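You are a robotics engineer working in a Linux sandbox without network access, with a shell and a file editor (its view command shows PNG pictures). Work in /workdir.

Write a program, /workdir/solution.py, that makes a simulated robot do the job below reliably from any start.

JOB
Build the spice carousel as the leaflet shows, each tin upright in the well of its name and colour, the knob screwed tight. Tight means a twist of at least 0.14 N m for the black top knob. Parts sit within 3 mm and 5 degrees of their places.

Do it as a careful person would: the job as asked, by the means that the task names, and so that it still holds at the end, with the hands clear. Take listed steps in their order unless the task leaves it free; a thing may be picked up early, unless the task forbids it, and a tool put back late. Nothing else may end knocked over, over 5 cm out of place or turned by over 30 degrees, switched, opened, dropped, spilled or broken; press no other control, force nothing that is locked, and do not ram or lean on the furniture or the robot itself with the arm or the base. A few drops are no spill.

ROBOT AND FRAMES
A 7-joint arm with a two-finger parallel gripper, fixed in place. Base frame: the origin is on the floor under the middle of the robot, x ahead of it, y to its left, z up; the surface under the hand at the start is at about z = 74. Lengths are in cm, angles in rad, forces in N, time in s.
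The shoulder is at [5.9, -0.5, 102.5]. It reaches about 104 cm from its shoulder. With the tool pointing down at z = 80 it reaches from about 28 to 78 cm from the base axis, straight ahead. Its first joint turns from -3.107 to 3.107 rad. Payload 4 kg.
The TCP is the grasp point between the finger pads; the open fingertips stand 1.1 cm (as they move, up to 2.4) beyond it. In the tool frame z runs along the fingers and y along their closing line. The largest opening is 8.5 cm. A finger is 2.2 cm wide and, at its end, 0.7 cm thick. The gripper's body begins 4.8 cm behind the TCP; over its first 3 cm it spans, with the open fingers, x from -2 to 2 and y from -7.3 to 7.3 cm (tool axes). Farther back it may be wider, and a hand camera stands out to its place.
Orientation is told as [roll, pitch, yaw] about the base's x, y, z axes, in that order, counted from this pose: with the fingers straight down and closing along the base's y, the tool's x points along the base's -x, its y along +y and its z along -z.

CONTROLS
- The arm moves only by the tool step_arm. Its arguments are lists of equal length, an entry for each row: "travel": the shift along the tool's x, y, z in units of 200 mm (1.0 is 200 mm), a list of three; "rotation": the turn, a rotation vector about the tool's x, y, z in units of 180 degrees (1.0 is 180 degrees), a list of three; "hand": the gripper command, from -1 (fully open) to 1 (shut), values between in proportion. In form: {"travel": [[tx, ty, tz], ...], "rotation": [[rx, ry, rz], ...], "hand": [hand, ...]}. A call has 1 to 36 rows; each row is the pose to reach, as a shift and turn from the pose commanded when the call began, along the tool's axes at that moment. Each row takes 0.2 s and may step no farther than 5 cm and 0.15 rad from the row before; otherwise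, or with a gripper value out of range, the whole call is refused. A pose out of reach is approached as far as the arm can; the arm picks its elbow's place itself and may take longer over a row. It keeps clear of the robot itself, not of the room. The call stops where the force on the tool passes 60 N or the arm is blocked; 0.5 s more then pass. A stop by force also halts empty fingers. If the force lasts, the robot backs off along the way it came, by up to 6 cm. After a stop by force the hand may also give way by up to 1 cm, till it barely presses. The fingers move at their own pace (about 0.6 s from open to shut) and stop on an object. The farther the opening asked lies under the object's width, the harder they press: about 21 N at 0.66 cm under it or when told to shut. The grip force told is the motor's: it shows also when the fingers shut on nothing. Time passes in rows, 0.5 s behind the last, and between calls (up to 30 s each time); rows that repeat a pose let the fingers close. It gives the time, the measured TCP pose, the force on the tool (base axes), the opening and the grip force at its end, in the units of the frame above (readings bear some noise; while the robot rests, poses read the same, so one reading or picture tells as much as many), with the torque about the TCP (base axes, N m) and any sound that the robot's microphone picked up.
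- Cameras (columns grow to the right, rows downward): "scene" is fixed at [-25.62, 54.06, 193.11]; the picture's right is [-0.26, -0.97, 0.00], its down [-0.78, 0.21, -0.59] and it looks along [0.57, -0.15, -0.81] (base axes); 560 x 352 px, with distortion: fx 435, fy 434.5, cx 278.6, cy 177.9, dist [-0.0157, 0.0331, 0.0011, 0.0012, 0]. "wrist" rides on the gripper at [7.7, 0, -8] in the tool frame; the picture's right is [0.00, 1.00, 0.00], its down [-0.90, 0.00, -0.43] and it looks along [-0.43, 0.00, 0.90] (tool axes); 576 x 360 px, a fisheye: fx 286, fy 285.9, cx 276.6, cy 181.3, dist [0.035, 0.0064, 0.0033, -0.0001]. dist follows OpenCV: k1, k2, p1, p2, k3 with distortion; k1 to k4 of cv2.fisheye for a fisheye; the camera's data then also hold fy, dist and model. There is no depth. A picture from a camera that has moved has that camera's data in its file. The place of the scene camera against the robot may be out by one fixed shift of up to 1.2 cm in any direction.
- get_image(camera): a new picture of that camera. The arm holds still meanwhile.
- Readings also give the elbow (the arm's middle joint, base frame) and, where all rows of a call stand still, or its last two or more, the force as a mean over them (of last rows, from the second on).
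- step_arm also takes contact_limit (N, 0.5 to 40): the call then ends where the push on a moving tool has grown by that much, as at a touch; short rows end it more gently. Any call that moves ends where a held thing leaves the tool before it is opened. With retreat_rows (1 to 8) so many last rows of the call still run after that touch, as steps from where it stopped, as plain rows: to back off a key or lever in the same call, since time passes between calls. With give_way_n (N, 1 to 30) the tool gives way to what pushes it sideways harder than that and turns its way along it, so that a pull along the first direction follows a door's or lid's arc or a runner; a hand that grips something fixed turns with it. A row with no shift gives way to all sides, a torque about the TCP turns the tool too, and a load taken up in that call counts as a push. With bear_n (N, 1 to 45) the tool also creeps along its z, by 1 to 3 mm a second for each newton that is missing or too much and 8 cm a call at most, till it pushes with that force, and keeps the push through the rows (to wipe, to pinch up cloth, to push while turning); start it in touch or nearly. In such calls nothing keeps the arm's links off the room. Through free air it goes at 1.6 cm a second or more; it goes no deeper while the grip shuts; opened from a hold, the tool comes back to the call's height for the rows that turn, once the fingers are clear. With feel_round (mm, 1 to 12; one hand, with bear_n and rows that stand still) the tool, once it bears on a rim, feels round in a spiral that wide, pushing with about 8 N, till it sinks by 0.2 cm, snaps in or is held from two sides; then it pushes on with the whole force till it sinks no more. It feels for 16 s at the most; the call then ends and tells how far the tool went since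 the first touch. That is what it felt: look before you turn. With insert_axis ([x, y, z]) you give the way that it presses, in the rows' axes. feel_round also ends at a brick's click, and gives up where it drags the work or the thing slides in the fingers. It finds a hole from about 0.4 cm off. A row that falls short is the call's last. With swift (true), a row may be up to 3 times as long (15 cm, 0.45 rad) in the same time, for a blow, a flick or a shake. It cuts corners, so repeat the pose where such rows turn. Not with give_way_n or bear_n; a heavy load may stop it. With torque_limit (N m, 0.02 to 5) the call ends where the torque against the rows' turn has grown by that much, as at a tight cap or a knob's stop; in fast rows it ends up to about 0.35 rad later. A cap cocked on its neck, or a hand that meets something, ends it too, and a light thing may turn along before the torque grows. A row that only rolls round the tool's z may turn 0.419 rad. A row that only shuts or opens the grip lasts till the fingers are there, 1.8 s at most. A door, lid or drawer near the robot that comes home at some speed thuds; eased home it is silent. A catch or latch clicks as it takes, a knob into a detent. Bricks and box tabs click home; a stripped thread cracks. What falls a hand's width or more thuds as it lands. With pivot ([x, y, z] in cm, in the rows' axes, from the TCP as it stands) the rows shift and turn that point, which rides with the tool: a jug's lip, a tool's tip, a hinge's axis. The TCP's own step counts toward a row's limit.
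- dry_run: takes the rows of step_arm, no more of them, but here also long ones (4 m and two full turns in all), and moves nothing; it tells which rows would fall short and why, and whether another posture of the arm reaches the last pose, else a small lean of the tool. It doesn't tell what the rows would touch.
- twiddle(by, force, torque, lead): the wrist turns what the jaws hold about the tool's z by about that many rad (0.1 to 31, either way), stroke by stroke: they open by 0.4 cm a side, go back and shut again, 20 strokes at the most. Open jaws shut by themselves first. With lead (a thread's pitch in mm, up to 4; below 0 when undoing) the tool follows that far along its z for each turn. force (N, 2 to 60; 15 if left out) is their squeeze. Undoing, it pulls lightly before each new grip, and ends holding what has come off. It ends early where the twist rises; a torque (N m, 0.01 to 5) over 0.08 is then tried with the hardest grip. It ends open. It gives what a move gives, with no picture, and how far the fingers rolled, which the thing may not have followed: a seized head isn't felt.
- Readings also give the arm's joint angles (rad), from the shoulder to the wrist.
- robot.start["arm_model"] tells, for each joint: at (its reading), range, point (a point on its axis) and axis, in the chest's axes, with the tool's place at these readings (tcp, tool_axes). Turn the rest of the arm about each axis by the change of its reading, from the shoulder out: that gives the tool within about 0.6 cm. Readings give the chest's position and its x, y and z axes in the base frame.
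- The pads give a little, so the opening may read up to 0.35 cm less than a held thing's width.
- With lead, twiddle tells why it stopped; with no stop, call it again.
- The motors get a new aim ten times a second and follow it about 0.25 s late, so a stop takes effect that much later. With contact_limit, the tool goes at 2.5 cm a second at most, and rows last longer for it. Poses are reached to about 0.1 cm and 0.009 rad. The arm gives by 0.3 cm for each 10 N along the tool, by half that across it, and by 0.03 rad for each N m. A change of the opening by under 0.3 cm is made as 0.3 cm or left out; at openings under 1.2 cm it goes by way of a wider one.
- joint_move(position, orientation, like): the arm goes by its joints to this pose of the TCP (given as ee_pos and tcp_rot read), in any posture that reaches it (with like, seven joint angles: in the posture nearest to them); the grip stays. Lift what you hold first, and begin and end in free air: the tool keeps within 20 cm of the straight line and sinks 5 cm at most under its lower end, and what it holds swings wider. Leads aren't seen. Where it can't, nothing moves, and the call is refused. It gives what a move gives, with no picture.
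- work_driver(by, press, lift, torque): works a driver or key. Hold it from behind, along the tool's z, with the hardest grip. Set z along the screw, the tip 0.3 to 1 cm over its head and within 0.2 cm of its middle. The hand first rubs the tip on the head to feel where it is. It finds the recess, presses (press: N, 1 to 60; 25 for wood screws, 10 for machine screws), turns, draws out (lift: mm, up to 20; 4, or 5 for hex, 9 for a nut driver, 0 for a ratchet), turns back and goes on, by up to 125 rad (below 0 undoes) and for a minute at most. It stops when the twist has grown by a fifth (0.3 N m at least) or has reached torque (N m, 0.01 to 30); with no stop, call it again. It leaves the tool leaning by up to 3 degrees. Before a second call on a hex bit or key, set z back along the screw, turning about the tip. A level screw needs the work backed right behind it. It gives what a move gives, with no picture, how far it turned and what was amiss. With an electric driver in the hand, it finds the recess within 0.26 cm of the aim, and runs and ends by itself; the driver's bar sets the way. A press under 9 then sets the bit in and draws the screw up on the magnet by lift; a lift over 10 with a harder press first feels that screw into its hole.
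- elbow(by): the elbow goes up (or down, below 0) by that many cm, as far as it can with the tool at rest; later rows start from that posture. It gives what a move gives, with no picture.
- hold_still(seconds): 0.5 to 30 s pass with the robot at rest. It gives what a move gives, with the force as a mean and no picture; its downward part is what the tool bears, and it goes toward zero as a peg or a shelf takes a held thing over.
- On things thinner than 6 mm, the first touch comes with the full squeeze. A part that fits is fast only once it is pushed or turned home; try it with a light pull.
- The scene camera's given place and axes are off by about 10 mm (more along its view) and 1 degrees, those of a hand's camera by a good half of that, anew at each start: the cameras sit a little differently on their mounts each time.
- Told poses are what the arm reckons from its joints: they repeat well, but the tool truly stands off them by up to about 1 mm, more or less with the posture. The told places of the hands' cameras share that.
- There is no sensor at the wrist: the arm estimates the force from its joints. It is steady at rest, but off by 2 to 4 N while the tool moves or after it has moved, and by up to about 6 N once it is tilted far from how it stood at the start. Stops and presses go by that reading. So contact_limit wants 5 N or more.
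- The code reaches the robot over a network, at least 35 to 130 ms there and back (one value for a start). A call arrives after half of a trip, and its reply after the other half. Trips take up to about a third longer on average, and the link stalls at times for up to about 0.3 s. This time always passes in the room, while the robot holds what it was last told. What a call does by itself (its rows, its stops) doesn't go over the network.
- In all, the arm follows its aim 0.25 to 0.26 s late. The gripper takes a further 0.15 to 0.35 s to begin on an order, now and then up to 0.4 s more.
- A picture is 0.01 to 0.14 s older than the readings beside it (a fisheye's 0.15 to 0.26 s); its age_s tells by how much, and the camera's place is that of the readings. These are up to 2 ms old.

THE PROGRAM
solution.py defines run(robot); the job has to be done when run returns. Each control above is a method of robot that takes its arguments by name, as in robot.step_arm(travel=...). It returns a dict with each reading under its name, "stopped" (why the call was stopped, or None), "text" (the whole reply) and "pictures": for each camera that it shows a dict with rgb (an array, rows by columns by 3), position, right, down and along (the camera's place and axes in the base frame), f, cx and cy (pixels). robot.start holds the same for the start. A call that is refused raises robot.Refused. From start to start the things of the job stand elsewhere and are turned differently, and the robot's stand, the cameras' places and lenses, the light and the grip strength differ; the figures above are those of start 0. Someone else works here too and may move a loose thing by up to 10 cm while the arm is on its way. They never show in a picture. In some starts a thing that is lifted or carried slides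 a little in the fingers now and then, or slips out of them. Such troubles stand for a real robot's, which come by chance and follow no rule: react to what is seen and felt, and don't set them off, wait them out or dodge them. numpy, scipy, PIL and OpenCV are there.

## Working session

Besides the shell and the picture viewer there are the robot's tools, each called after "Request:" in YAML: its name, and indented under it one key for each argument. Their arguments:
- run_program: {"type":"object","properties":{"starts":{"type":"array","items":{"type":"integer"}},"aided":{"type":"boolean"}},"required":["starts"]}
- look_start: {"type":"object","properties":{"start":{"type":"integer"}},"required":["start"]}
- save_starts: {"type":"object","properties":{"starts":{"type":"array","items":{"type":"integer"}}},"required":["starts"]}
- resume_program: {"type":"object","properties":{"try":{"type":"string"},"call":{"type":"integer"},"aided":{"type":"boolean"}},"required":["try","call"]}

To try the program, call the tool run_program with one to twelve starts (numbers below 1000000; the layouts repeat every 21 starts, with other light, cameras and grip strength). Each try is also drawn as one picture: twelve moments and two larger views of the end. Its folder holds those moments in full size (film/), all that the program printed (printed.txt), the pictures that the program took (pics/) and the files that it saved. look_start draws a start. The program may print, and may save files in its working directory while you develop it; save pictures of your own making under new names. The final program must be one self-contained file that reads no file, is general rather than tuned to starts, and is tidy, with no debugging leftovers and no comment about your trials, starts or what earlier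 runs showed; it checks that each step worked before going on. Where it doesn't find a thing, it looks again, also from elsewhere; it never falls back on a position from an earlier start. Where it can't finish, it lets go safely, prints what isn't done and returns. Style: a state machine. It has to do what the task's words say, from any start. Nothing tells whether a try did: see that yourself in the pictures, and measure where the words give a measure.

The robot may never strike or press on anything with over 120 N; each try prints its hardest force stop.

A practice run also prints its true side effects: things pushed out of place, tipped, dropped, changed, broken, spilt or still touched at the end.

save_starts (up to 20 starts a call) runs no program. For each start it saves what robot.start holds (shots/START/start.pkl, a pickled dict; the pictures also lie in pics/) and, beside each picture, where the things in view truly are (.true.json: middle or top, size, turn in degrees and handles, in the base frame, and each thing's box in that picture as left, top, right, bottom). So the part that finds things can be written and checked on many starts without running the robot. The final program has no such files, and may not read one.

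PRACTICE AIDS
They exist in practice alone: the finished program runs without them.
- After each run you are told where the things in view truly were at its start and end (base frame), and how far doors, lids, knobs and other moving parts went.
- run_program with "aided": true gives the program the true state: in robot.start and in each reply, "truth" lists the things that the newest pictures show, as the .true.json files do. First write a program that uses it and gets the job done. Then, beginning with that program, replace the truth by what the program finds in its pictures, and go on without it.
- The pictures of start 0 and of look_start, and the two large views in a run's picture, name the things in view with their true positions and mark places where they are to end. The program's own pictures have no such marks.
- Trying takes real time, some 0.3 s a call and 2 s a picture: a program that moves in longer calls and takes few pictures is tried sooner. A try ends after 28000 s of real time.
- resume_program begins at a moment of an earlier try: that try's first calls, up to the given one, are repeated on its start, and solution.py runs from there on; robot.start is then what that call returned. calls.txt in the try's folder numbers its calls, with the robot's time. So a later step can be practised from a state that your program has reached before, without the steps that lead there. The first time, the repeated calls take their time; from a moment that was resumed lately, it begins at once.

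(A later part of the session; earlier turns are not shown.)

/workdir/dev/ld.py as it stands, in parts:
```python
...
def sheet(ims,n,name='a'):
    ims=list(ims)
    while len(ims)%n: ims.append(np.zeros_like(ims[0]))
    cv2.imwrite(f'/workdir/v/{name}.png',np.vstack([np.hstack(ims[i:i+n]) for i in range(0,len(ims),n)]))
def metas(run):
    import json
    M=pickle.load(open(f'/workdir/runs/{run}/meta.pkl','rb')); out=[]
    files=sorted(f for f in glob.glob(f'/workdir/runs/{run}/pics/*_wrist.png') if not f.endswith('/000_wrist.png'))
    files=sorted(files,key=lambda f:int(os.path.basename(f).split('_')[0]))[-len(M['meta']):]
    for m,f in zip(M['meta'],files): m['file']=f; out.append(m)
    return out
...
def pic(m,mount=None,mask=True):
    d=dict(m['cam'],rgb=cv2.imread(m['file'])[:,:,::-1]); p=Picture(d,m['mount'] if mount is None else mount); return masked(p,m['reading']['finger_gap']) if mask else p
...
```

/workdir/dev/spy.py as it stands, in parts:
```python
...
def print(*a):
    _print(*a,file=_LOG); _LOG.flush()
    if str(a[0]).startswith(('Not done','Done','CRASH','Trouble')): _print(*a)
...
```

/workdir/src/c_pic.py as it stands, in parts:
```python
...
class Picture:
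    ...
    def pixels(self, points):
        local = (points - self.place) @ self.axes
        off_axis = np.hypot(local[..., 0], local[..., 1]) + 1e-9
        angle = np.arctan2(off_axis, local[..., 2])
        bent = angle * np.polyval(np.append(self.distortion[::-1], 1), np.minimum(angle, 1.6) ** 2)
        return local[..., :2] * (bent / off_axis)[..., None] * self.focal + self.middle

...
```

```bash
cd /workdir && cat src/e_bench.py
```

```text
# ---------------------------------------------------------------- what stands where

BENCH_REACH = 66.0      # how far from the foot parts are looked for


def cylinder(radius, height):
    """Points all over the top and the side of a cylinder that stands on the origin."""
    rings = ([(radius, z) for z in np.linspace(0, height, int(height / 1.5) + 2)]
             + [(r, height) for r in np.arange(radius - 1.2, 0, -1.2)])
    return np.vstack([z * UP + r * heading(np.linspace(0, 2 * np.pi, int(8 + 8 * r)))
                      for r, z in rings])


@dataclass(eq=False)
class Part:
    name: str
    place: np.ndarray = None    # the middle of its base; None while that is not known
    axes: np.ndarray = field(default_factory=lambda: np.eye(3))     # z runs from base to top
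    fitted: bool = False

    @classmethod
    def lying(cls, name, x, y, angle):
        """The part on its side on the bench, with its middle at x and y and its top toward angle."""
        shape = SHAPES[KINDS[name]]
        return cls(name, np.array([x, y, TABLE + shape.radius]) - shape.height / 2 * heading(angle),
                   about_z(angle) @ about_y(np.pi / 2))

    @classmethod
    def upended(cls, name, x, y, z=TABLE):
        return cls(name, np.array([x, y, z + SHAPES[KINDS[name]].height]), about_y(np.pi))

    @property
    def kind(self):
        return KINDS[self.name]

    @property
    def shape(self):
        return SHAPES[self.kind]

    @property
    def width(self):
        return PLATE_RADIUS if self.kind == "turntable" else self.shape.radius

    @property
    def spin(self):
        return bearing(self.axes[:, 0])

    @property
    def upright(self):
        return self.axes[2, 2] > 0.99

    @property
    def middle(self):
        return self.place + self.axes[:, 2] * self.shape.height / 2

    @property
    def lowest(self):
        axis = self.axes[:, 2]
        return self.middle[2] - self.width * np.hypot(*axis[:2]) - self.shape.height * abs(axis[2]) / 2

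    def put(self, like):
        self.place, self.axes = like.place, like.axes

    def moved(self, shift):
        """A copy, shifted by x and y and turned about the vertical."""
        return replace(self, place=self.place + at_height(shift, 0), axes=about_z(shift[2]) @ self.axes)

    def outline(self):
        return part_outline(self.kind, self.place, self.axes)

    def bodies(self, margin=0.0):
        """Points on the cylinders that make up the part."""
        sizes = [(self.shape.radius, self.shape.height)]
        sizes += [(PLATE_RADIUS, PLATE_HEIGHT)] * (self.kind == "turntable")
        return [self.place + cylinder(radius + margin, height) @ self.axes.T for radius, height in sizes]

    def distance(self, points):
        """How far points lie outside the cylinder that holds the whole part."""
        local = (points - self.middle) @ self.axes
        return np.hypot(np.maximum(np.hypot(local[..., 0], local[..., 1]) - self.width, 0),
                        np.maximum(np.abs(local[..., 2]) - self.shape.height / 2, 0))


@dataclass
class Sighting:
    part: Part
    sureness: float
    tint: np.ndarray

    def suits(self, name):
        """Over 0 if this may well be the part of that name. Brightness tells little of a sheen."""
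        matt = self.part.upright and self.part.kind != "sleeve"
        return self.sureness - 0.3 - max(tint_gap(self.tint, name, 0.6 if matt else 0.3), 0.1)


def settle(pictures, name, pose, start):
    """The part in the pose near a start in which it most resembles the pictures, and how well."""
    best, cost = descend(lambda trial: -resemblance(pictures, pose(name, *trial)), start, (0.3, 0.3, 0.1))
    return pose(name, *best), -cost


class Bench:
    """All that is known of the parts and of what is in the hand's way."""

    def __init__(self):
        self.parts = {name: Part(name) for name in KINDS}
        self.foot = None
        self.leaflet = None     # the middle of its lower edge, and its direction along the bench
        self.plan = None        # a grid on the bench, laid when the first survey is done
        self.margins = None     # for each cell: how far it is to the bench's edge or a strange thing

    def known(self, without=None):
        """The parts whose places are known, but for the one of this name."""
        return [part for part in self.parts.values() if part.place is not None and part.name != without]

    def pending(self):
        """The parts that the leaflet's first unfinished step still lacks."""
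        steps = ([self.parts[name] for name in step if not self.parts[name].fitted] for step in STEPS)
        return next((parts for parts in steps if parts), [])

    def locate_leaflet(self, pictures, along):
        pose = find_leaflet(pictures, self.foot, along)
        if pose is None:
            raise Trouble("the leaflet is not in sight")
        self.leaflet = fit_leaflet(pictures, pose)

    def map_out(self, pictures):
        """Notes where the bench is bare but for the kit: only there can a part turn up or be put."""
        plan = self.plan = Plan(self.foot, BENCH_REACH + 6, 0.5)
        bare = ndimage.maximum_filter(bare_wood(pictures, plan, self.foot), 3) > 0.25
        bare |= np.linalg.norm(plan.at(TABLE) - self.foot, axis=2) < FOOT_RADIUS + 2
        for part in self.known():
            bare |= part.distance(plan.at(part.middle[2])) < 2
        self.margins = plan.pitch * ndimage.distance_transform_edt(bare)

    def bodies(self, without=None):
        return [self.foot + cylinder(FOOT_RADIUS + 0.1, FOOT_TOP - TABLE),
                *(body for part in self.known(without) for body in part.bodies())]

    def solid(self, without=None):
        """Points on everything that the hand has to keep clear of."""
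        post = self.foot + cylinder(POST_RADIUS, POST_TOP - TABLE)
        face = leaflet_face(self.leaflet, np.linspace(-0.5, 0.5, 30)[:, None], np.linspace(0, 1, 20))
        sides = leaflet_face(self.leaflet, [[-0.503], [0.503]], np.linspace(0, 1, 60)).reshape(-1, 3)
        below = [sides[::3] - share * (sides[::3, 2:] - TABLE) * UP for share in np.linspace(0.1, 1, 10)]
        return np.vstack([face.reshape(-1, 3), sides, *below, post, *self.bodies(without)])

    def free_radius(self, xy, without=None):
        """How far it is from a place to the nearest thing, or to the wall behind the leaflet."""
        gaps = [part.distance(at_height(xy, part.middle[2])) for part in self.known(without)]
        u, v, _ = (at_height(xy, 0) - at_height(self.leaflet, 0)) @ about_z(self.leaflet[2])
        return min(apart(xy, self.foot) - FOOT_RADIUS, *gaps, LEAFLET_SIZE[1] + 4 - v,
                   np.hypot(max(abs(u) - LEAFLET_SIZE[0] / 2, 0), min(v, 0)))

    # ---- the carousel

    def goal(self, part):
        """The part as it is to end."""
        place = at_height(self.foot, SEATS.get(part.name, 0))
        for name, spices in WELLS.items():
            if part.name in spices:
                wells = well_centres(*self.foot[:2], self.parts[name].spin, SEATS[name] + WELL_FLOOR)
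                place = wells[spices.index(part.name)]
        return replace(part, place=place, axes=np.eye(3), fitted=True)

    def top_tier(self):
        """The uppermost turntable on the post, if any, and the tins that stand in it."""
        table = next((self.parts[name] for name in ("dark", "pale") if self.parts[name].fitted), None)
        return table, [self.parts[name] for name in (WELLS[table.name] if table else ())
                       if self.parts[name].fitted]

    def carousel_pose(self):
        """The place of the post, and the spin of the top tier."""
        table, _ = self.top_tier()
        return np.array([*self.foot[:2], table.spin if table else 0.0])

    def move_carousel(self, pose):
        self.foot = at_height(pose, TABLE)
        table, _ = self.top_tier()
        if table:
            table.axes = about_z(pose[2])
        for part in self.parts.values():
            if part.fitted:
                part.place = self.goal(part).place

    def fit_carousel(self, pictures):
        """Fits the carousel's pose to the edges of the foot, or of the top tier and its tins."""
        table, tins = self.top_tier()
        pose = self.carousel_pose()
        if table is None:
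            return best_fit(pictures, foot_outline, starts_round(pose, 0.5))

        def outline(trial):
            wells = dict(zip(WELLS[table.name], well_centres(*trial, table.place[2] + WELL_FLOOR)))
            return (turntable_outline(trial, table.place[2])
                    + [part_outline("tin", wells[tin.name])[0] for tin in tins])

        fitted = [body for part in self.known() if part.fitted and part.place[2] > table.place[2]
                  for body in part.bodies(0.2)]
        pictures = [picture.without(fitted) for picture in pictures]
        fit = best_fit(pictures, outline, [pose, pose + 0.1 * UP, pose - 0.1 * UP])
        return fit if fit.share > 0.5 else best_fit(pictures, outline, starts_round(fit.pose, 0.5))

    # ---- finding things again

    def find_turntable(self, pictures, name, near, within):
        """The pose of this turntable, with its base at the height of near, or None."""
        views = steepest(pictures, near, 3)
        for pose in find_well_patterns(views[0], near, within, near[2], self.parts[name].fitted):
            gap, spin = match_wells(views, pose, name, near[2])
            if gap < 0.4:
                return np.array([*pose[:2], spin])
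        return None

    def locate_carousel(self, pictures):
        table, _ = self.top_tier()
        if table:
            pose = self.find_turntable(pictures, table.name, table.place, 13)
        else:
            pose = find_foot(steepest(pictures, self.foot, 1)[0], self.foot, 13)
        if pose is None:
            raise Trouble("the carousel is not in sight")
        self.move_carousel(pose)
        self.move_carousel(self.fit_carousel(steepest(pictures, self.foot, 3)).pose)
        for tin in self.top_tier()[1]:
            lid, floor = (max([0] + [score for _, score in round_edges(pictures, tin.place + z * UP, 2, 0.6)])
                          for z in (tin.shape.height, 0.5))
            print("  well", tin.name, round(lid, 2), round(floor, 2))  # DEV
            if floor > lid + 0.15:
                tin.place, tin.fitted = None, False

    def locate_turntable(self, pictures, table):
        """Finds a turntable that is not known to be fitted: on the bench, or on the post after all."""
        places = [] if table.place is None else [(at_height(table.place, TABLE), 13)]
        places += [(self.goal(table).place, 1)] if table in self.pending() else []
        places += [(at_height(picture.place, TABLE), 20) for picture in pictures]
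        table.place = None
        for near, within in places:
            pose = self.find_turntable(pictures, table.name, near, within)
            if pose is not None and (near[2] > TABLE or apart(pose, self.foot) > FOOT_RADIUS):
                table.place, table.axes = at_height(pose, near[2]), about_z(pose[2])
                table.fitted = bool(near[2] > TABLE)
                return

    def floors(self, part):
        """Level places besides the bench on which a dropped part may stand: middle and radius."""
        top, _ = self.top_tier()
        tables = [table for table in self.known() if table.kind == "turntable" and not table.fitted]
        floors = [] if top else [(at_height(self.foot, FOOT_TOP), FOOT_RADIUS)]
        for table in tables + ([top] if top else []):
            floors.append((table.place + PLATE_HEIGHT * UP, PLATE_RADIUS))
            floors += [(well, 0.9) for well in well_centres(*table.place[:2], table.spin,
                                                            table.place[2] + WELL_FLOOR)]
        return floors + ([(self.goal(part).place, 0.8)] if part in self.pending() else [])

    def standing(self, pictures, part, floor, within):
        """Sightings of parts like this one that stand on a floor."""
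        shape = part.shape
        radius, height, _ = shape.edges[0]
        return [Sighting(Part(part.name, at_height(xy, floor[2])), roundness,
                         face_tint(pictures, at_height(xy, floor[2] + shape.height), shape.face))
                for xy, roundness in round_edges(pictures, floor + height * UP, radius, within)[:40]]

    def fallen(self, pictures, parts):
        """Sightings of parts like these that have fallen over on the bench."""
        sightings, part, shape = [], parts[0], parts[0].shape
        for xy, _, angle in lying_shapes(pictures, part.kind, self.foot + shape.radius * UP, BENCH_REACH):
            views = steepest(pictures, at_height(xy, TABLE), 3)
            colour = face_tint(views, at_height(xy, TABLE + 1.8 * shape.radius), shape.face)
            if (min(tint_gap(colour, other.name, 0.3) for other in parts) > 0.7
                    or not self.vacant(Part(part.name, at_height(xy, TABLE)))):
                continue
            turns = np.arange(0, 2 * np.pi, np.pi if shape.height > 4 else np.pi / 2)
            starts = [(Part.lying, (*(xy + shift * heading(angle)[:2]), angle + turn))
                      for turn in turns for shift in (-0.5, 0.5)]
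            starts += [(Part.upended, (*xy, TABLE))] if part.kind == "knob" else []
            seen, likeness = max((settle(views, part.name, *start) for start in starts),
                                 key=lambda settled: settled[1])
            plain = at_height(seen.place + seen.axes[:, 2], 2 * seen.middle[2] - TABLE)
            sightings.append(Sighting(seen, likeness - 0.15, face_tint(views, plain, (0.1, 0.6))))
            if len(sightings) == 30:
                break
        return sightings

    def vacant(self, part):
        """Whether no known thing takes up the room that this part would need."""
        if self.plan and not self.margins[self.plan.cell(part.middle[:2])]:
            return False
        if part.lowest < TABLE + 0.3:
            return self.free_radius(part.middle) > part.shape.radius - 0.5
        return all(other.distance(part.middle) > part.shape.radius - 0.5 for other in self.known()
                   if other.kind != "turntable" and other.middle[2] > part.lowest)

    def assign(self, parts, sightings):
        """Gives each of these parts of one kind the sighting that suits it best, if any does."""
        costs = np.zeros((len(parts), len(sightings) + len(parts)))
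        for column, sighting in enumerate(sightings):
            costs[:, column] = [-sighting.suits(part.name) for part in parts]
        for part, column in zip(parts, linear_sum_assignment(costs)[1]):
            part.put(sightings[column].part if column < len(sightings) else Part(part.name))

    def search(self, pictures, parts):
        """Seeks lost parts of one kind all over the bench. Once the work has begun, they may also
        have fallen over or have come down on other parts."""
        part, views = parts[0], [picture.without(self.bodies()) for picture in pictures]
        sightings = self.standing(views, part, self.foot, BENCH_REACH)
        if self.plan:
            sightings += [seen for floor in self.floors(part) for seen in self.standing(views, part, *floor)]
            sightings += self.fallen(views, parts) if part.kind in PROFILES else []
        self.assign(parts, [sighting for sighting in sightings if self.vacant(sighting.part)])
        for tin in parts if self.plan and part.kind == "tin" else ():
            if tin.place is not None and tin.upright and not lettered(views, tin.place + tin.shape.height * UP):
                tin.put(Part.upended(tin.name, *tin.place))

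    def locate(self, pictures):
        """Finds the small loose parts: where they stood, or else wherever they may be."""
        loose = [part for part in self.parts.values() if not part.fitted and part.kind != "turntable"]
        for part in loose:
            if part.place is not None:
                self.assign([part], self.standing(pictures, part, part.place, 1.0) if part.upright else [])
        for kind in SHAPES:
            lost = [part for part in loose if part.kind == kind and part.place is None]
            if lost:
                self.search(pictures, lost)
        for part in self.pending():
            if part.place is not None and part.kind != "knob":
                part.fitted = bool(np.linalg.norm(part.place - self.goal(part).place) < 0.5)
```

```bash
cd /workdir && cat src/f_plan.py
```

```text
# ---------------------------------------------------------------- planning moves

HOVER = 8.0             # the hand comes down on a part from this height, and lifts it as far
PLAY, SLACK = 1.4, 0.8  # by which the jaws open wider than the part to take it, and to let it go
BODY_RADIUS, BODY_START, WRIST_RADIUS = 3.8, 10.2, 5.0
BOX_MARGINS = np.array([0.0, 0.0, 0.2, 0.2, 0.2, 0.2, 0.2, 0.2, 0.3, 0.4, 0.4, 0.6])
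AMPLE, SCANT = 0.35, 0.1        # room beyond those margins
CARRYING_TILT = 0.3
JOINT_LEVERS = np.array([50, 40, 20, 30, 15, 15, 8])    # about how far the hand goes for each rad

# Leans of the hand against a part, the best first: to reach far, to reach round something there,
# to let the post pass by the palm, to stand a fallen part up, and to lay it down another way.
REACHING = np.radians([0, 10, 20, 30, 40, 50, 60])
STRETCHING = np.radians([50, 60, 65, 70])
THREADING = np.radians([0, 30, 35, 50, 55, -35, -40])
RIGHTING = np.radians([60, 50, 70, 40, 20])
LAYING = np.radians([90, 110, 130, 140, 150])


@dataclass
class Hold:
    """How a part sits in the hand: its base and its axes, both in tool axes."""
    base: np.ndarray
    axes: np.ndarray

    @classmethod
    def touching(cls, shape, lean, height, behind, aside=0.0):
        """The pads touch at a height on the part, so far behind their ends and off their middle."""
        axes = hand_axes(0, lean).T
        contact = np.array([aside, 0.0, fingertip(2 * shape.radius) - behind])
        return cls(contact - height * axes[:, 2], axes)

    @classmethod
    def standing(cls, shape, lean):
        """The part's axis passes through the pads, on their middle line where that can be."""
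        s, c = abs(np.sin(lean)), np.cos(lean)
        rise = shape.contact - shape.tips
        behind = max((rise - PAD_HALF_WIDTH * s) / c, 0.35 if s < 0.7 else 0.7)
        aside = ((rise - behind * c) / s - PAD_HALF_WIDTH) * np.sign(lean) if lean else 0.0
        return cls.touching(shape, lean, shape.contact, behind, aside)

    @classmethod
    def ferrying(cls, shape):
        """The holds that serve to move a standing part about; the last take it by its very top."""
        top = replace(shape, tips=max(shape.tips, shape.height - 1.3),
                      contact=max(shape.contact, shape.height - 0.5))
        return ([cls.standing(shape, lean) for lean in REACHING]
                + [cls.standing(top, lean) for lean in STRETCHING])

    @classmethod
    def fallen(cls, shape, lean):
        return cls.touching(shape, lean, 0.72 * shape.height, 0.45 * shape.radius)

    def hand_on(self, part, rise=0.0):
        """The pose of the hand that holds the part like this, or of one that is so much higher."""
        axes = part.axes @ self.axes.T
        return part.place - axes @ self.base + rise * UP, axes

    def held(self, part, position, axes):
        """The part as it is in a hand at this pose."""
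        return replace(part, place=position + axes @ self.base, axes=axes @ self.axes)


@dataclass
class Way:
    """How the hand comes straight down on a place, from a posture rise above it."""
    axes: np.ndarray
    above: np.ndarray
    rise: float
    room: float

    @property
    def merit(self):
        strain = abs(self.above[4]) + abs(self.above[6]) + 4 * max(0.6 - abs(self.above[5]), 0)
        return min(self.room, 0.8) + 0.2 * min(self.room, 2.0) - 0.08 * strain


@dataclass
class Errand:
    """A plan to take a part and to leave it as target shows: fitted, or on the bench."""
    part: Part
    target: Part
    hold: Hold
    take: Way
    leave: Way


class Pilot:
    """Chooses poses and paths that keep the arm clear of the things on the bench."""

    def __init__(self, arm, bench):
        self.arm, self.bench = arm, bench

    def room(self, q, opening, points, pose=None):
        """The least distance from hand and forearm to the points and to the bench top."""
        position, axes, elbow = self.arm.pose_at(q)
        position, axes = pose or (position, axes)
        body, wrist = (position - back * axes[:, 2] for back in (BODY_START, self.arm.hand_length))
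        boxes, upward = hand_boxes(opening), axes[2] * [1, -np.sign(axes[2, 1]), 1]
        heights = position[2] + (boxes * upward).min(1).sum(1) - TABLE - BOX_MARGINS
        rooms = [3 * heights[:2].min(), heights[2:].min(), body[2] - TABLE - BODY_RADIUS,
                 wrist[2] - TABLE - WRIST_RADIUS,
                 off_segment(points, wrist + 6 * axes[:, 2], wrist).min() - WRIST_RADIUS - 0.5,
                 off_segment(points, wrist, elbow).min() - WRIST_RADIUS - 1.5]
        local = (points - position) @ axes
        local[:, 1] = np.abs(local[:, 1])
        local = local[(np.abs(local - [2, 0, -11]) < [11, 11, 17]).all(1)]
        off_body = np.hypot(np.maximum(np.hypot(local[:, 0], local[:, 1]) - BODY_RADIUS, 0),
                            np.maximum(local[:, 2] + BODY_START, 0)) - 0.3
        outside = np.maximum(np.maximum(boxes[:, 0] - local[:, None], local[:, None] - boxes[:, 1]), 0)
        off_boxes = np.linalg.norm(outside, axis=2) - BOX_MARGINS
        return min(*rooms, off_body.min(initial=3), off_boxes.min(initial=3))

    # ---- errands

    def ways(self, part, hold, least):
        """The ways to take or leave the part where it is, with so much room and a view of it."""
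        rise, opening = HOVER, 2 * part.shape.radius + (SLACK if part.fitted else PLAY)
        if part.fitted:
            rise = 7.2 if part.kind == "tin" else POST_TOP + 2.0 - part.place[2]
        points, ways = self.bench.solid(without=part.name), []
        for yaw in np.radians(np.arange(-180, 180, 7.5 if least > SCANT else 2.5)):
            position, axes = hold.hand_on(replace(part, axes=part.axes @ about_z(yaw)))
            if axes[2, 2] > -0.3 or abs(axes[2, 1]) > 0.4:
                continue
            eye = position + axes @ CAMERA_PLACE
            if not part.fitted and off_segment(points, eye, part.middle + UP).min() < 0.9:
                continue
            for side in (1, -1) if axes[2, 2] > -0.999 else (1,):
                line = [self.arm.posture(position + z * UP, axes, side) for z in (0, rise / 2, rise)]
                if any(q is None for q in line) or np.abs(np.diff(line, axis=0)).max() > 0.55:
                    continue
                room = self.room(line[0], opening, points, (position, axes))
                if room > least and all(self.room(q, opening, points) > least for q in line[1:]):
                    ways.append(Way(axes, line[-1], rise, room))
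        return ways

    def errands(self, part, targets, holds, least):
        """Plans to take the part with one of these holds and to leave it as one of the targets."""
        for hold in holds:
            takes = self.ways(part, hold, least)
            for target in targets if takes else ():
                pairs = sorted(product(takes, self.ways(target, hold, least)), key=lambda pair: (
                    0.05 * np.abs(pair[0].above - pair[1].above).sum() - pair[0].merit - pair[1].merit))
                for take, leave in pairs[:3] + pairs[3::len(pairs) // 5 + 1]:
                    grip = replace(hold, axes=take.axes.T @ part.axes)
                    if self.route(take.above, leave.above, 2 * part.shape.radius, (part, grip)):
                        yield Errand(part, replace(target, axes=leave.axes @ grip.axes), grip, take, leave)

    def free_places(self, part):
        """The part as it would stand at open places within easy reach, the best first."""
        bench = self.bench
        cells = bench.plan.xy[::4, ::4][bench.margins[::4, ::4] > part.width + 4]
        rated = [(bench.free_radius(xy, part.name) - part.width, xy) for xy in cells
                 if 36 < apart(xy, self.arm.shoulder) < 68 and apart(xy, part.place) > 3]
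        rated.sort(key=lambda r: 0.05 * apart(r[1], part.place) - min(r[0], 6))
        places = []
        for gap, xy in rated:
            if gap > 1.5 and all(apart(xy, other) > 5 for other in places):
                places.append(at_height(xy, TABLE))
        return [Part(part.name, place) for place in places[:12]]

    def fitting_errands(self, part, least):
        """Plans to fit the part, or else to bring it a step nearer to that."""
        shape, goal = part.shape, self.bench.goal(part)
        leans = {"tin": REACHING[:4], "knob": REACHING[:1]}.get(part.kind, THREADING)
        holds = [Hold.standing(shape, lean) for lean in leans]
        if part.upright:
            yield from self.errands(part, [goal], holds, least)
        final = next((hold for hold in holds if self.ways(goal, hold, least)), None)
        places = [place for place in self.free_places(part) if final and self.ways(place, final, AMPLE)]
        if part.upright:
            yield from self.errands(part, places, Hold.ferrying(shape), least)
        else:
            righting = [Hold.fallen(shape, lean) for lean in RIGHTING]
            yield from self.errands(part, places, righting, least)
            lying = [Part.lying(part.name, *place.place[:2], angle)
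                     for place in places[:4] for angle in np.arange(8) * np.pi / 4]
            lying = [target for target in lying if self.ways(target, righting[0], AMPLE)]
            yield from self.errands(part, lying, [Hold.fallen(shape, a) for a in LAYING], least)

    def clearing_errands(self, part, least):
        """Plans to move a neighbour away from the part, the nearest first."""
        def gap(other):
            return part.distance(at_height(other.middle, part.middle[2])) - other.width

        for other in sorted(self.bench.known(without=part.name), key=gap):
            if other.upright and not other.fitted and gap(other) < 8:
                places = [place for place in self.free_places(other) if gap(place) > 8]
                yield from self.errands(other, places, Hold.ferrying(other.shape), least)

    def errand(self, parts):
        """The simplest roomy plan for the first of these parts that has one, or None."""
        return next((errand for plans in (self.fitting_errands, self.clearing_errands)
                     for part in parts for least in (AMPLE, SCANT)
                     for errand in plans(part, least)), None)

    # ---- paths

    def viewpoint(self, target, height, turn=0.0):
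        """A posture from which the camera sees a place from as nearly straight above as can be."""
        azimuth = min(self.arm.azimuth(target), LEFTMOST - 0.05)
        target = self.arm.shoulder + apart(target, self.arm.shoulder) * heading(azimuth)
        for back in sorted(np.arange(-30, 61, 3), key=abs):
            slant = np.arctan2(back, height) * np.cos(turn)
            axes = hand_axes(azimuth + turn, CAMERA_TILT + slant - (0.3 if turn else 0.1))
            eye = at_height(target, TABLE + height) - back * heading(azimuth)
            position = eye - axes @ CAMERA_PLACE
            q = self.arm.posture(position, axes)
            if q is not None and abs(q[4]) < 2 and apart(position, self.arm.shoulder) > 28:
                return q
        raise Trouble("no view of a place on the bench")

    def raised(self, q, height):
        """The posture with the TCP at this height or more, the hand turned alike where it can be."""
        position, axes, _ = self.arm.pose_at(q)
        if position[2] > height - 1:
            return q
        for inward in (0, 3, 6, 10):
            point = at_height(position, height) - inward * heading(self.arm.azimuth(position))
            lifted = self.arm.posture(point, axes, np.sign(q[5]))
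            if lifted is not None and np.abs(lifted - q).max() < 1:
                return lifted
        return q - np.eye(7)[1] * (height - position[2]) / apart(position, self.arm.shoulder)

    def clearance(self, q, opening, points, load):
        """The room that arm and load leave in a posture; none if the load is tilted much."""
        position, axes, _ = self.arm.pose_at(q)
        room = min(self.room(q, opening, points), position[2] - TABLE - 4)
        if not load:
            return room
        part, hold = load
        held = hold.held(part, position, axes)
        if part.upright and held.axes[2, 2] < np.cos(CARRYING_TILT):
            return -9.0
        return min(room, held.distance(points).min(), held.lowest - TABLE)

    def route(self, start, end, opening, load=None, wanted=2.0):
        """The postures of the lowest path that leaves the room wanted, or None."""
        points, verdicts = self.bench.solid(without=load and load[0].name), {}
        ends = [(self.arm.pose_at(q)[0], max(self.clearance(q, opening, points, load), 0.2))
                for q in (start, end)]

        def roomy(q):
            position = self.arm.pose_at(q)[0]
            needed = min(wanted, *(room + 0.1 * np.linalg.norm(position - at) for at, room in ends))
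            return self.clearance(q, opening, points, load) > max(needed - 0.3, 0.05)

        def clear(a, b):
            if (*a, *b) not in verdicts:
                shares = np.linspace(0, 1, int(np.abs(b - a) @ JOINT_LEVERS / 2) + 2)[1:]
                verdicts[(*a, *b)] = all(roomy(a + (b - a) * share)
                                         for first in range(5) for share in shares[first::5])
            return verdicts[(*a, *b)]

        for height in np.arange(min(at[2] for at, _ in ends), TABLE + 55, 3.0):
            first, last = self.raised(start, height), self.raised(end, height)
            for path in ([start, last, end], [start, first, end], [start, first, last, end]):
                legs = [(a, b) for a, b in zip(path, path[1:]) if a is not b]
                if all(clear(*leg) for leg in legs):
                    return [b for _, b in legs]
        return None

    def travel(self, q, pose=None, load=None):
        """Goes to a posture through free air; load is the part in the hand, with its hold."""
        leg = self.arm.joints, q, self.arm.opening, load
        path = self.route(*leg) or self.route(*leg, wanted=0.6)
        if not path:
            raise Trouble("no free path")
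        for via in path:
            if self.arm.swing(via, pose if via is q else None):
                raise Trouble(f"stopped on the way: {self.arm.reading['stopped']}")
```

```bash
cd /workdir && cat src/g_job.py
```

```text
# ---------------------------------------------------------------- the job

# Where the survey looks: along and across the bench, from the foot.
SURVEY = ((20, 5), (42, 10), (42, -15), (20, -17), (0, -17), (-20, -17), (-42, -15), (-42, 10),
          (-20, 5))
SURVEY_HEIGHT = 40.0
PATIENCE = 7            # setbacks with one part before the job is given up


class Job:
    """The state machine. Each state is a method that returns the next state.

    find_foot -> calibrate -> survey -> choose -> reach -> grasp -> carry
    -> set_down | thread | seat_tin | screw_knob -> tighten
    -> confirm -> (inspect) -> choose ... -> withdraw
    A state that raises Trouble leads to recover, and from there to carry or to survey.
    """

    def __init__(self, robot):
        self.robot = robot
        self.arm = Arm(robot)
        self.bench = Bench()
        self.pilot = Pilot(self.arm, self.bench)
        self.mount = np.zeros(6)
        self.views = []             # pictures that the next survey uses as well
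        self.errand = None
        self.gripping = False
        self.doubts = []            # places where there was trouble, until they are looked over
        self.screwed = 0.0          # how far the knob has gone down its thread
        self.setbacks = Counter()

    # ---- looking

    def look(self, between_fingers=False):
        """A picture from where the hand is. The fingers are left out, except round a small part."""
        self.arm.follow([self.arm.aim])
        picture = Picture(self.robot.get_image(camera="wrist")["pictures"]["wrist"], self.mount)
        if not between_fingers:
            picture.hide_fingers(self.arm.opening)
        return picture

    def look_down(self, target, height=SURVEY_HEIGHT, turn=0.0):
        """A picture from above a place; after each setback it is taken from somewhere else."""
        count = sum(self.setbacks.values())
        q = self.pilot.viewpoint(target + 4 * min(count, 1) * heading(2.4 * count), height, turn)
        if self.bench.plan:
            self.pilot.travel(q)
        elif self.arm.swing(q):
            raise Trouble("stopped on the way to a view")
        return self.look()

    def look_at_carousel(self):
        return [self.look_down(self.bench.foot + 6 * heading(turn), SURVEY_HEIGHT + 6)
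                for turn in (0, 2.1, 4.2)]

    def sight(self, part, slack):
        """Corrects a part's pose by a look from where the hand is, and gives the picture."""
        picture = self.look(between_fingers=part.kind != "turntable")
        spins = (-0.15, 0.15, -0.3, 0.3) if part.kind == "turntable" else ()
        fit = best_fit([picture], lambda shift: part.moved(shift).outline(),
                       starts_round(np.zeros(3), slack) + [spin * UP for spin in spins])
        print("  sight", part.name, fit.pose.round(2), fit.agreeing, fit.due)  # DEV
        if fit.share < 0.4:
            raise Trouble(f"the {part.name} is not where it should be")
        part.put(part.moved(fit.pose))
        return picture

    # ---- the part in the hand

    def holding(self):
        return self.gripping and self.arm.opening > self.errand.part.shape.radius

    def held(self):
        """The part in the hand, where it is now."""
        if not self.holding():
            raise Trouble(f"the {self.errand.part.name} has slipped out")
        return self.errand.hold.held(self.errand.part, self.arm.position, self.arm.axes)

    def gap(self):
        """How high the part in the hand is over its target."""
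        return self.held().place[2] - self.errand.target.place[2]

    def lower(self, gap, step, limit):
        """Lowers the part to a height over its target; tells whether it met something."""
        return self.arm.rise(gap - self.gap(), step, contact_limit=limit)

    def check_hold(self, picture):
        """Measures how the part sits in the fingers, and allows for it if it has slid or spun."""
        held, hold, axes = self.held(), self.errand.hold, self.arm.axes

        def shifted(aside, rise, spin):
            return replace(held, place=held.place + aside * axes[:, 1] + rise * UP,
                           axes=held.axes @ about_z(spin))

        spins = (0, -0.15, 0.15, -0.3, 0.3, -0.45, 0.45) if held.kind == "turntable" else (0,)
        fit = best_fit([picture], lambda shift: shifted(*shift).outline(),
                       product((0,), (0, -0.4, -0.8, -1.2, -1.6), spins), spans=(0.25, 0.12))
        print("  hold", held.name, fit.pose.round(2), fit.agreeing, fit.due)  # DEV
        if fit.share < 0.36:
            return False
        aside, rise, spin = fit.pose
        seen = shifted(np.clip(aside, -0.15, 0.15), rise if rise < -0.35 else 0, spin)
        hold.base, hold.axes = (seen.place - self.arm.position) @ axes, axes.T @ seen.axes
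        self.errand.target.axes = self.errand.leave.axes @ hold.axes
        return True

    def check_carousel(self, picture, part):
        """Corrects the carousel's pose by a picture, if the hand and the part leave enough of it."""
        bench = self.bench
        picture.hide_fingers(self.arm.opening)
        picture = picture.without(part.bodies(0.15))
        fit = bench.fit_carousel([picture])
        print("  carousel", (fit.pose - bench.carousel_pose()).round(2), fit.agreeing, fit.due)  # DEV
        if fit.due < 40:
            return
        if fit.share < 0.25:
            raise Trouble("the carousel is not where it was")
        bench.move_carousel(fit.pose)
        if part.kind == "tin":
            table, _ = bench.top_tier()
            gaps = well_gaps([picture], fit.pose, table.name, table.place[2])
            print("  wells", gaps.round(2))  # DEV
            if gaps[0] > gaps.min() + 0.1:
                raise Trouble("the turntable has spun")

    def let_go(self):
        """Leaves the part at its target and takes the hand straight up."""
        errand = self.errand
        errand.part.put(errand.target)
        if errand.target.fitted:
            errand.part.place = at_height(self.held().place, errand.target.place[2])
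        self.gripping = False
        self.arm.set_opening(2 * errand.part.shape.radius + SLACK)
        self.arm.rise(max(errand.leave.rise, 5))

    # ---- states that find things

    def find_foot(self):
        arm = self.arm
        arm.glide(at_height(arm.position, max(arm.position[2], TABLE + 36)))
        ahead = arm.azimuth(self.robot.start["ee_pos"])
        for aside in (0, -0.5, 0.5, -1.0, 1.0, -1.6, 1.6):
            target = at_height(arm.shoulder + 46 * heading(ahead + aside), TABLE)
            foot = find_foot(self.look_down(target, 54), target, 50)
            if foot is not None:
                self.bench.foot = at_height(foot, TABLE)
                return self.calibrate
        raise Trouble("the foot is not in sight")

    def calibrate(self):
        """Finds out how the camera truly sits on the hand, and where the large things are."""
        bench = self.bench
        pictures = [self.look_down(bench.foot, turn=turn) for turn in (2.1, -2.1, 0.0)]
        poses = find_well_patterns(pictures[-1], bench.foot, 40)[:2]
        if len(poses) < 2:
            raise Trouble("a turntable is not in sight")
        values, miss = calibrate(pictures, bench.foot[:2], poses)
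        poses = values[12:].reshape(2, 3)
        matches = {(name, k): match_wells(pictures, poses[k], name) for name in WELLS for k in (0, 1)}
        pale = min((0, 1), key=lambda k: matches["pale", k][0] + matches["dark", 1 - k][0])
        for name, k in (("pale", pale), ("dark", 1 - pale)):
            table = bench.parts[name]
            table.place, table.axes = at_height(poses[k], TABLE), about_z(matches[name, k][1])
        print("calibrated", round(miss, 2), values[:6].round(3), values[6:12].round(2), [round(m[0], 2) for m in matches.values()])  # DEV
        if miss > 0.8:
            raise Trouble("the views of the foot and the turntables do not agree")
        bench.foot = at_height(values[6:], TABLE)
        bench.locate_leaflet(pictures, bearing(poses[1 - pale] - poses[pale]))
        self.mount, self.views = values[:6], pictures
        for picture in pictures:
            picture.hide_fingers(self.arm.opening)
        return self.survey

    def survey(self):
        """Looks the whole bench over; after trouble also the carousel and the places in doubt."""
        bench, pictures = self.bench, list(self.views)
        pictures += [self.look_down(place) for place in self.doubts]
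        along = bench.leaflet[2]
        pictures += [self.look_down(bench.foot + about_z(along) @ [u, v, 0]) for u, v in SURVEY]
        bench.locate_leaflet(pictures, along)
        if self.doubts:
            pictures += self.look_at_carousel()
            for table in (bench.parts[name] for name in WELLS if not bench.parts[name].fitted):
                bench.locate_turntable(pictures, table)
            bench.locate_carousel(pictures)
        bench.locate(pictures)
        self.views, self.doubts = [], []
        missing = [part.name for part in bench.parts.values() if part.place is None]
        print("  survey", missing, [(p.name, p.place, p.axes[:, 2]) for p in bench.known() if not p.upright or p in bench.pending()])  # DEV
        if missing and self.setbacks["bench"] < 2:
            raise Trouble(f"not found: {', '.join(missing)}")
        if not bench.plan:
            bench.map_out(pictures)
        return self.choose

    def inspect(self):
        """Checks from above that the wells of the top tier are all filled."""
        self.errand = None
        self.bench.locate_carousel(self.look_at_carousel())
        if any(part.kind == "tin" for part in self.bench.pending()):
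            raise Trouble("a well is empty")
        return self.choose

    # ---- states that move parts

    def choose(self):
        """Plans the next errand of the leaflet's first unfinished step."""
        self.errand, parts = None, self.bench.pending()
        if not parts:
            return self.withdraw
        if self.doubts:
            return self.survey
        self.errand = self.pilot.errand([part for part in parts if part.place is not None])
        if self.errand is None:
            raise Trouble(f"the {parts[0].name} is out of sight or out of reach")
        return self.reach

    def reach(self):
        """Brings the open fingers to just above the height of the tins, over the part."""
        part, hold = self.errand.part, self.errand.hold
        self.arm.set_opening(2 * part.shape.radius + PLAY)
        self.pilot.travel(self.errand.take.above, hold.hand_on(part, HOVER))
        self.arm.glide(*hold.hand_on(part, 6.7 - part.shape.tips * part.upright), step=1.5)
        self.sight(part, 0.4)
        return self.grasp

    def grasp(self):
        arm, part, hold = self.arm, self.errand.part, self.errand.hold
        position, axes = hold.hand_on(part)
        arm.glide(at_height(position, arm.aim[0][2]), axes)
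        if arm.glide(position, axes, step=1.0, contact_limit=7):
            raise Trouble("the hand met something on the way down")
        self.sight(part, 0.2)
        position, axes = hold.hand_on(part)
        if apart(position, arm.position) > 0.15:
            arm.glide(position, axes)
        hold.base = (part.place - arm.position) @ arm.axes * [1, 0, 1]
        arm.set_opening(0)
        if abs(arm.opening - 2 * part.shape.radius + 0.05) > 0.35:
            raise Trouble("the grip missed")
        self.gripping = True
        if part.kind == "knob" and apart(part.place, self.bench.foot) < 1:
            return self.screw_knob
        if arm.rise(HOVER):
            raise Trouble(f"stopped in lifting: {arm.reading['stopped']}")
        return self.carry

    def carry(self):
        """Brings the part to just over its target, and aims it by a look at both."""
        bench, errand = self.bench, self.errand
        part, target, hold, leave = errand.part, errand.target, errand.hold, errand.leave
        self.pilot.travel(leave.above, hold.hand_on(target, leave.rise), (part, hold))
        picture = self.look(between_fingers=part.kind != "turntable")
        square = self.check_hold(picture)
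        if not target.fitted:
            return self.set_down
        if not square and self.setbacks[part.name] < 2:
            raise Trouble(f"the {part.name} sits askew in the fingers")
        self.check_carousel(picture, self.held())
        target.place = bench.goal(part).place
        self.arm.glide(*hold.hand_on(target, leave.rise - 0.5))
        return {"tin": self.seat_tin, "knob": self.screw_knob}.get(part.kind, self.thread)

    def set_down(self):
        self.lower(-0.6, 1.0, 6)
        print("  set", round(self.gap(), 2))  # DEV
        if self.gap() > 1.5:
            self.doubts = [self.arm.position]
        self.let_go()
        return self.choose

    def thread(self):
        """Lowers a bored part over the post and down to its seat."""
        if self.lower(POST_TOP - 1.8 - self.errand.target.place[2], 0.3, 6) and self.holding():
            self.arm.feel_for_hole()
            if self.held().place[2] > POST_TOP - 0.4:
                raise Trouble("the bore did not find the post")
        if self.gap() > 0.3:
            self.lower(-1.2, 0.6, 9)
        print("  seated", round(self.gap(), 2))  # DEV
        if not -0.85 < self.gap() < 1.2:
            raise Trouble(f"the {self.errand.part.name} did not come to rest on its seat")
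        self.let_go()
        return self.confirm

    def seat_tin(self):
        if not self.lower(2.0, 1.0, 7):
            self.lower(-0.7, 0.3, 6)
        print("  seated", round(self.gap(), 2))  # DEV
        if 0.45 < self.gap() < 1.8:
            self.arm.feel_for_hole()
            print("  felt", round(self.gap(), 2))  # DEV
        if self.gap() > 0.65:
            raise Trouble("the tin did not go into its well")
        self.let_go()
        return self.confirm

    def screw_knob(self):
        """Starts the knob on its thread, tries it with a pull, and only then screws it tight."""
        arm = self.arm
        self.lower(0.0, 0.3, 6)
        arm.feel_for_hole()
        arm.roll(1.5, torque_limit=2 * TIGHT)
        gap = self.gap()
        arm.rise(2.0, 0.15, contact_limit=8)
        print("  caught", round(gap, 2), round(self.gap(), 2))  # DEV
        if self.gap() > gap + 0.5 or gap > THREAD_LENGTH + 0.8:
            arm.roll(-1.5)
            raise Trouble("the knob did not catch the thread")
        arm.rise(-0.15)
        self.errand.part.place = at_height(self.held().place, SEATS["knob"])
        self.gripping = False
        return self.tighten

    def tighten(self):
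        """Turns the knob until the twist stands at once, on a fresh grip, at the torque asked for."""
        arm = self.arm
        for _ in range(8):
            arm.note(self.robot.twiddle(by=25, force=20, torque=TIGHT, lead=10 * THREAD_PITCH))
            self.screwed += arm.reading["fingers rolled"] / (2 * np.pi) * THREAD_PITCH
            if "torque" in (arm.reading["stopped"] or "") and arm.reading["fingers rolled"] < 0.5:
                break
        else:
            raise Trouble("the knob does not come tight")
        print("  knob left", round(THREAD_LENGTH - self.screwed, 2))  # DEV
        if self.screwed < THREAD_LENGTH - 0.25:
            raise Trouble("the knob has jammed short of its seat")
        arm.set_opening(2 * SHAPES["knob"].radius + PLAY)
        arm.rise(5)
        return self.confirm

    def confirm(self):
        """Checks that the part has stayed in its place, now that the hand has left it."""
        bench, part = self.bench, self.errand.part
        left = part.place
        picture = self.sight(part, 0.3)
        if part.kind != "turntable":
            self.check_carousel(picture, part)
        print("  off", (part.place - left).round(2), (part.place - bench.goal(part).place).round(2))  # DEV
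        if apart(part.place, left if part.kind == "turntable" else bench.goal(part).place) > 0.6:
            raise Trouble(f"the {part.name} has not stayed in its place")
        part.fitted = True
        pose = bench.carousel_pose()
        if part.kind != "tin":
            pose[:2] = (left + part.place)[:2] / 2
        bench.move_carousel(pose)
        self.setbacks["bench"] = 0
        tier_done = part.kind == "tin" and bench.pending()[0].kind != "tin"
        return self.inspect if tier_done or part.kind == "knob" else self.choose

    # ---- states that deal with trouble

    def recover(self):
        """Gets the hand clear. A part that is still held is tried once more, then put back."""
        arm, errand = self.arm, self.errand
        arm.follow([arm.aim] * 3)       # fingers that have lost their part shut meanwhile
        if self.holding():
            near = apart(self.held().place, errand.target.place) < 3
            arm.rise(max(errand.leave.rise - self.gap(), 0) if near else 3)
            if self.setbacks[errand.part.name] % 2 == 0:
                errand.target, errand.leave = copy(errand.part), errand.take
                self.doubts = [errand.part.place]
            return self.carry
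        if errand:
            arm.set_opening(max(arm.opening, 2 * errand.part.shape.radius) + SLACK)
        self.doubts = [errand.part.place if errand else arm.position]
        self.errand, self.gripping = None, False
        near_post = self.bench.foot is not None and apart(arm.position, self.bench.foot) < 15
        arm.rise(max((POST_TOP + 8 if near_post else TABLE + 14) - arm.position[2], 0))
        return self.survey if self.mount.any() else self.find_foot

    def withdraw(self):
        """Sets down what is still held, takes the hand clear and tells what is not done."""
        arm = self.arm
        if self.holding():
            arm.rise(TABLE - self.held().lowest - 0.5, 1.0, contact_limit=6)
            arm.set_opening(arm.opening + SLACK)
        arm.rise(max(POST_TOP + 10 - arm.position[2], 0))
        undone = [name for step in STEPS for name in step if not self.bench.parts[name].fitted]
        print(f"Not done: {', '.join(undone)} not fitted." if undone else "Done: the carousel is built.")

    def run(self, state):
        while state:
            try:
                state = state()
            except Exception as trouble:    # a refused call or a fit that fails is a setback, too
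                print(f"Trouble in {state.__name__}: {trouble}.")
                if not isinstance(trouble, Trouble): print("CRASH", _tb.format_exc()[-900:])  # DEV
                subject = self.errand.part.name if self.errand else "bench"
                self.setbacks[subject] += 1
                if state == self.withdraw:
                    return
                state = self.recover if self.setbacks[subject] < PATIENCE else self.withdraw


def run(robot):
    job = Job(robot)
    job.run(job.find_foot)
```

```bash
cd /workdir && cat dev/st.py dev/show.py dev/moves.py; ls dev; ls runs/028_start118 | head; python3 dev/moves.py 028_start118 collar 2>&1 | tail -20; grep -n "collar" runs/028_start118/log.txt | head -60
```

```text
exec(open('/workdir/dev/ld.py').read())
_src=open('/workdir/dev/spy.py').read(); exec(_src[_src.index('def _build'):_src.index('_RESUME=None')])
class FakeRobot:
    class Refused(Exception): pass
def state(run,n):
    M=pickle.load(open(f'/workdir/runs/{run}/meta.pkl','rb')); d,name,cmd,n,model=M['states'][n]
    r=FakeRobot(); start=pickle.load(open('/workdir/shots/%d/start.pkl'%(int(run.split('start')[1])%21),'rb')); r.start=dict(start,**model)
    j=Job(r); j.step=None; j.__dict__.update(_build(d,j,{})); j.pilot=Pilot(j.arm,j.bench)
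    ms=[m for m in M['meta'] if m['n']<=n]; j.arm.note(ms[-1]['reading'])
    if 'spread' in j.bench.__dict__:
        b=j.bench; P=[pic(m,j.mount) for m in metas(run) if m['state'] in('calibrate','survey')][:12]; b.locate_leaflet(P,b.along)
        first=_build(M['states'][min(k for k,s in M['states'].items() if s[1]=='reach')][0]['bench'],j,{}); first.map_out(P); b.plan,b.margins=first.plan,first.margins; del b.spread
    return j
def resurvey(run,n):
    """Runs the survey that began after call n on its pictures."""
    j=state(run,n); q=[pic(m) for m in metas(run) if m['n']>n and m['state']=='survey']
    j.look_down=lambda *a,**k:q.pop(0); t=time.time()
    try: j.survey()
    except Trouble as e: print(e)
    print('survey %.1fs'%(time.time()-t)); return j
exec(open('/workdir/dev/ld.py').read())
ms=metas(sys.argv[1]); a,b=int(sys.argv[2]),int(sys.argv[3]); k=float(sys.argv[4]) if len(sys.argv)>4 else 1
ims=[cv2.resize(shown(m),None,fx=k,fy=k,interpolation=cv2.INTER_AREA) for m in ms if a<=m['n']<=b]
sheet(ims,min(len(ims),int(3/k)))
"""moves.py RUN name: when the thing's true pose changed"""
import pickle,sys,numpy as np
M=pickle.load(open(f'/workdir/runs/{sys.argv[1]}/meta.pkl','rb')); last=None
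for n,T in M['truths']:
    for t in T:
        if sys.argv[2] in t['name']:
            v=np.array([*t['centre'],t['yaw']/10,t['tilt']/10])
            if last is None or abs(v-last).max()>float((sys.argv[3:] or [.15])[0]):
                k=max(k for k in M['states'] if k<n); print(n,M['states'][k][1],t['centre'],t['yaw'],t['tilt']); last=v
arm0.py
base.py
brief.py
build.py
collect.py
exp1.py
exp2.py
h_lay.py
h_probe.py
h_right.py
hand.py
kin.py
ld.py
moves.py
show.py
simplan.py
slides.py
spy.py
st.py
sub.py
vis0.py
calls.txt
film
film.png
log.txt
meta.pkl
pics
printed.txt
solution.py
549:== reach after #497 ('collar', 0, '') 915s
552:  sight collar [-0.04 -0.06 -0.  ] 67 69
553:== grasp after #502 ('collar', 0, '') 919s
556:  sight collar [0.01 0.01 0.  ] 63 69
559:== recover after #508 ('collar', 0, '') 925s
594:  survey [] [('collar', array([16.79, 34.75, 74.  ]), array([0., 0., 1.]))]
596:== reach after #550 ('collar', 0, '') 972s
599:  sight collar [0.19 0.29 0.  ] 25 69
600:Trouble in reach: the collar is not where it should be.
601:== recover after #555 ('collar', 0, '') 984s
636:  survey [] [('collar', array([16.79, 35.  , 74.  ]), array([0., 0., 1.]))]
638:== reach after #597 ('collar', 0, '') 1033s
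641:  sight collar [ 0.33 -0.27  0.  ] 30 69
642:== grasp after #602 ('collar', 0, '') 1038s
645:  sight collar [-0.56 -0.03 -0.  ] 27 68
646:Trouble in grasp: the collar is not where it should be.
647:== recover after #606 ('collar', 0, '') 1042s
682:  survey [] [('collar', array([16.74, 34.85, 74.  ]), array([0., 0., 1.]))]
684:== reach after #648 ('collar', 0, '') 1095s
687:  sight collar [ 0.27 -0.08 -0.  ] 20 69
688:Trouble in reach: the collar is not where it should be.
689:== recover after #653 ('collar', 0, '') 1100s
724:  survey [] [('collar', array([16.74, 34.85, 74.  ]), array([0., 0., 1.]))]
726:== reach after #695 ('collar', 0, '') 1149s
729:  sight collar [ 0.32 -0.11  0.  ] 21 69
730:Trouble in reach: the collar is not where it should be.
731:== recover after #700 ('collar', 0, '') 1154s
766:  survey [] [('collar', array([16.74, 34.98, 74.  ]), array([0., 0., 1.]))]
768:== reach after #742 ('collar', 0, '') 1199s
771:  sight collar [ 0.32 -0.2  -0.  ] 27 69
772:Trouble in reach: the collar is not where it should be.
773:== recover after #747 ('collar', 0, '') 1204s
808:  survey [] [('collar', array([16.74, 34.85, 74.  ]), array([0., 0., 1.]))]
810:== reach after #789 ('collar', 0, '') 1245s
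813:  sight collar [-0.09 -0.67  0.  ] 25 69
814:Trouble in reach: the collar is not where it should be.
815:== withdraw after #794 ('collar', 0, '') 1250s
816:Not done: collar, knob not fitted.
```

```bash
cd /workdir && cat dev/ld.py; python3 - <<'E'
exec(open('/workdir/dev/ld.py').read())
ms=metas('028_start118')
for m in ms:
    if 495<=m['n']<=610: print(m['n'],m['state'])
E
tail -30 runs/028_start118/printed.txt
```

```text
import glob,pickle,time,os,sys
import numpy as np
np.set_printoptions(precision=2,suppress=True,linewidth=170)
for f in sorted(glob.glob('/workdir/src/*.py')): exec(compile(open(f).read(),f,'exec'))
def load(d,mount=np.zeros(6)):
    log,truth=pickle.load(open(d+'/log.pkl','rb'))
    return [masked(Picture(p,mount),o['finger_gap']) for t,o,p in log],[t for t,o,p in log],truth
def u8(I): return np.clip(I,0,255).astype(np.uint8)[:,:,::-1].copy()
def sheet(ims,n,name='a'):
    ims=list(ims)
    while len(ims)%n: ims.append(np.zeros_like(ims[0]))
    cv2.imwrite(f'/workdir/v/{name}.png',np.vstack([np.hstack(ims[i:i+n]) for i in range(0,len(ims),n)]))
def metas(run):
    import json
    M=pickle.load(open(f'/workdir/runs/{run}/meta.pkl','rb')); out=[]
    files=sorted(f for f in glob.glob(f'/workdir/runs/{run}/pics/*_wrist.png') if not f.endswith('/000_wrist.png'))
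    files=sorted(files,key=lambda f:int(os.path.basename(f).split('_')[0]))[-len(M['meta']):]
    for m,f in zip(M['meta'],files): m['file']=f; out.append(m)
    return out
def masked(p,g): p.hide_fingers(g); return p
def pic(m,mount=None,mask=True):
    d=dict(m['cam'],rgb=cv2.imread(m['file'])[:,:,::-1]); p=Picture(d,m['mount'] if mount is None else mount); return masked(p,m['reading']['finger_gap']) if mask else p
def tool(m): return np.array(m['reading']['ee_pos']),Rotation.from_euler('xyz',m['reading']['tcp_rot']).as_matrix()@AT_REST
def shown(m):
    I=cv2.imread(m['file']); cv2.putText(I,'%d %s %s'%(m['n'],m['state'],m['part']),(4,16),0,.55,(0,255,255),2); return I
def draw(I,p,c,col=(0,0,255),k=1,o=(0,0)):
    for q in p.pixels(c.centre+c.radius*heading(np.linspace(0,6.283,40))@c.axes.T): cv2.circle(I,tuple(((q-o+.5)*k-.5).round().astype(int)),1 if k>1 else 0,col,-1)
497 inspect
502 reach
506 grasp
514 survey
517 survey
520 survey
523 survey
526 survey
529 survey
532 survey
535 survey
538 survey
541 survey
544 survey
547 survey
550 survey
555 reach
561 survey
564 survey
567 survey
570 survey
573 survey
576 survey
579 survey
582 survey
585 survey
588 survey
591 survey
594 survey
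597 survey
602 reach
606 grasp
Trouble in carry: stopped on the way: the held thing left the tool; the commanded pose is now the measured one.
Trouble in grasp: stopped in lifting: stopped in row 7: the held thing left the tool; the commanded pose is now the measured one.
Trouble in reach: the collar is not where it should be.
Trouble in grasp: the collar is not where it should be.
Trouble in reach: the collar is not where it should be.
Trouble in reach: the collar is not where it should be.
Trouble in reach: the collar is not where it should be.
Trouble in reach: the collar is not where it should be.
Not done: collar, knob not fitted.
Done in 1251 s, 795 calls, fitted 17
```

```bash
cd /workdir && python3 - <<'E'
exec(open('/workdir/dev/ld.py').read())
ms={m['n']:m for m in metas('028_start118')}
ims=[]
for n in (502,506,555,602,606,653):
    m=ms[n]; p=pic(m); c=p.pixels(np.array([16.79,34.9,75.0])).astype(int)
    I=cv2.imread(m['file']); I=cv2.copyMakeBorder(I,60,60,60,60,cv2.BORDER_CONSTANT)
    J=cv2.resize(I[c[1]:c[1]+120,c[0]:c[0]+120],None,fx=4,fy=4,interpolation=cv2.INTER_CUBIC); cv2.putText(J,str(n),(4,16),0,.55,(0,255,255),2); ims.append(J)
sheet(ims,3)
E
```

```text
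(no output)
```

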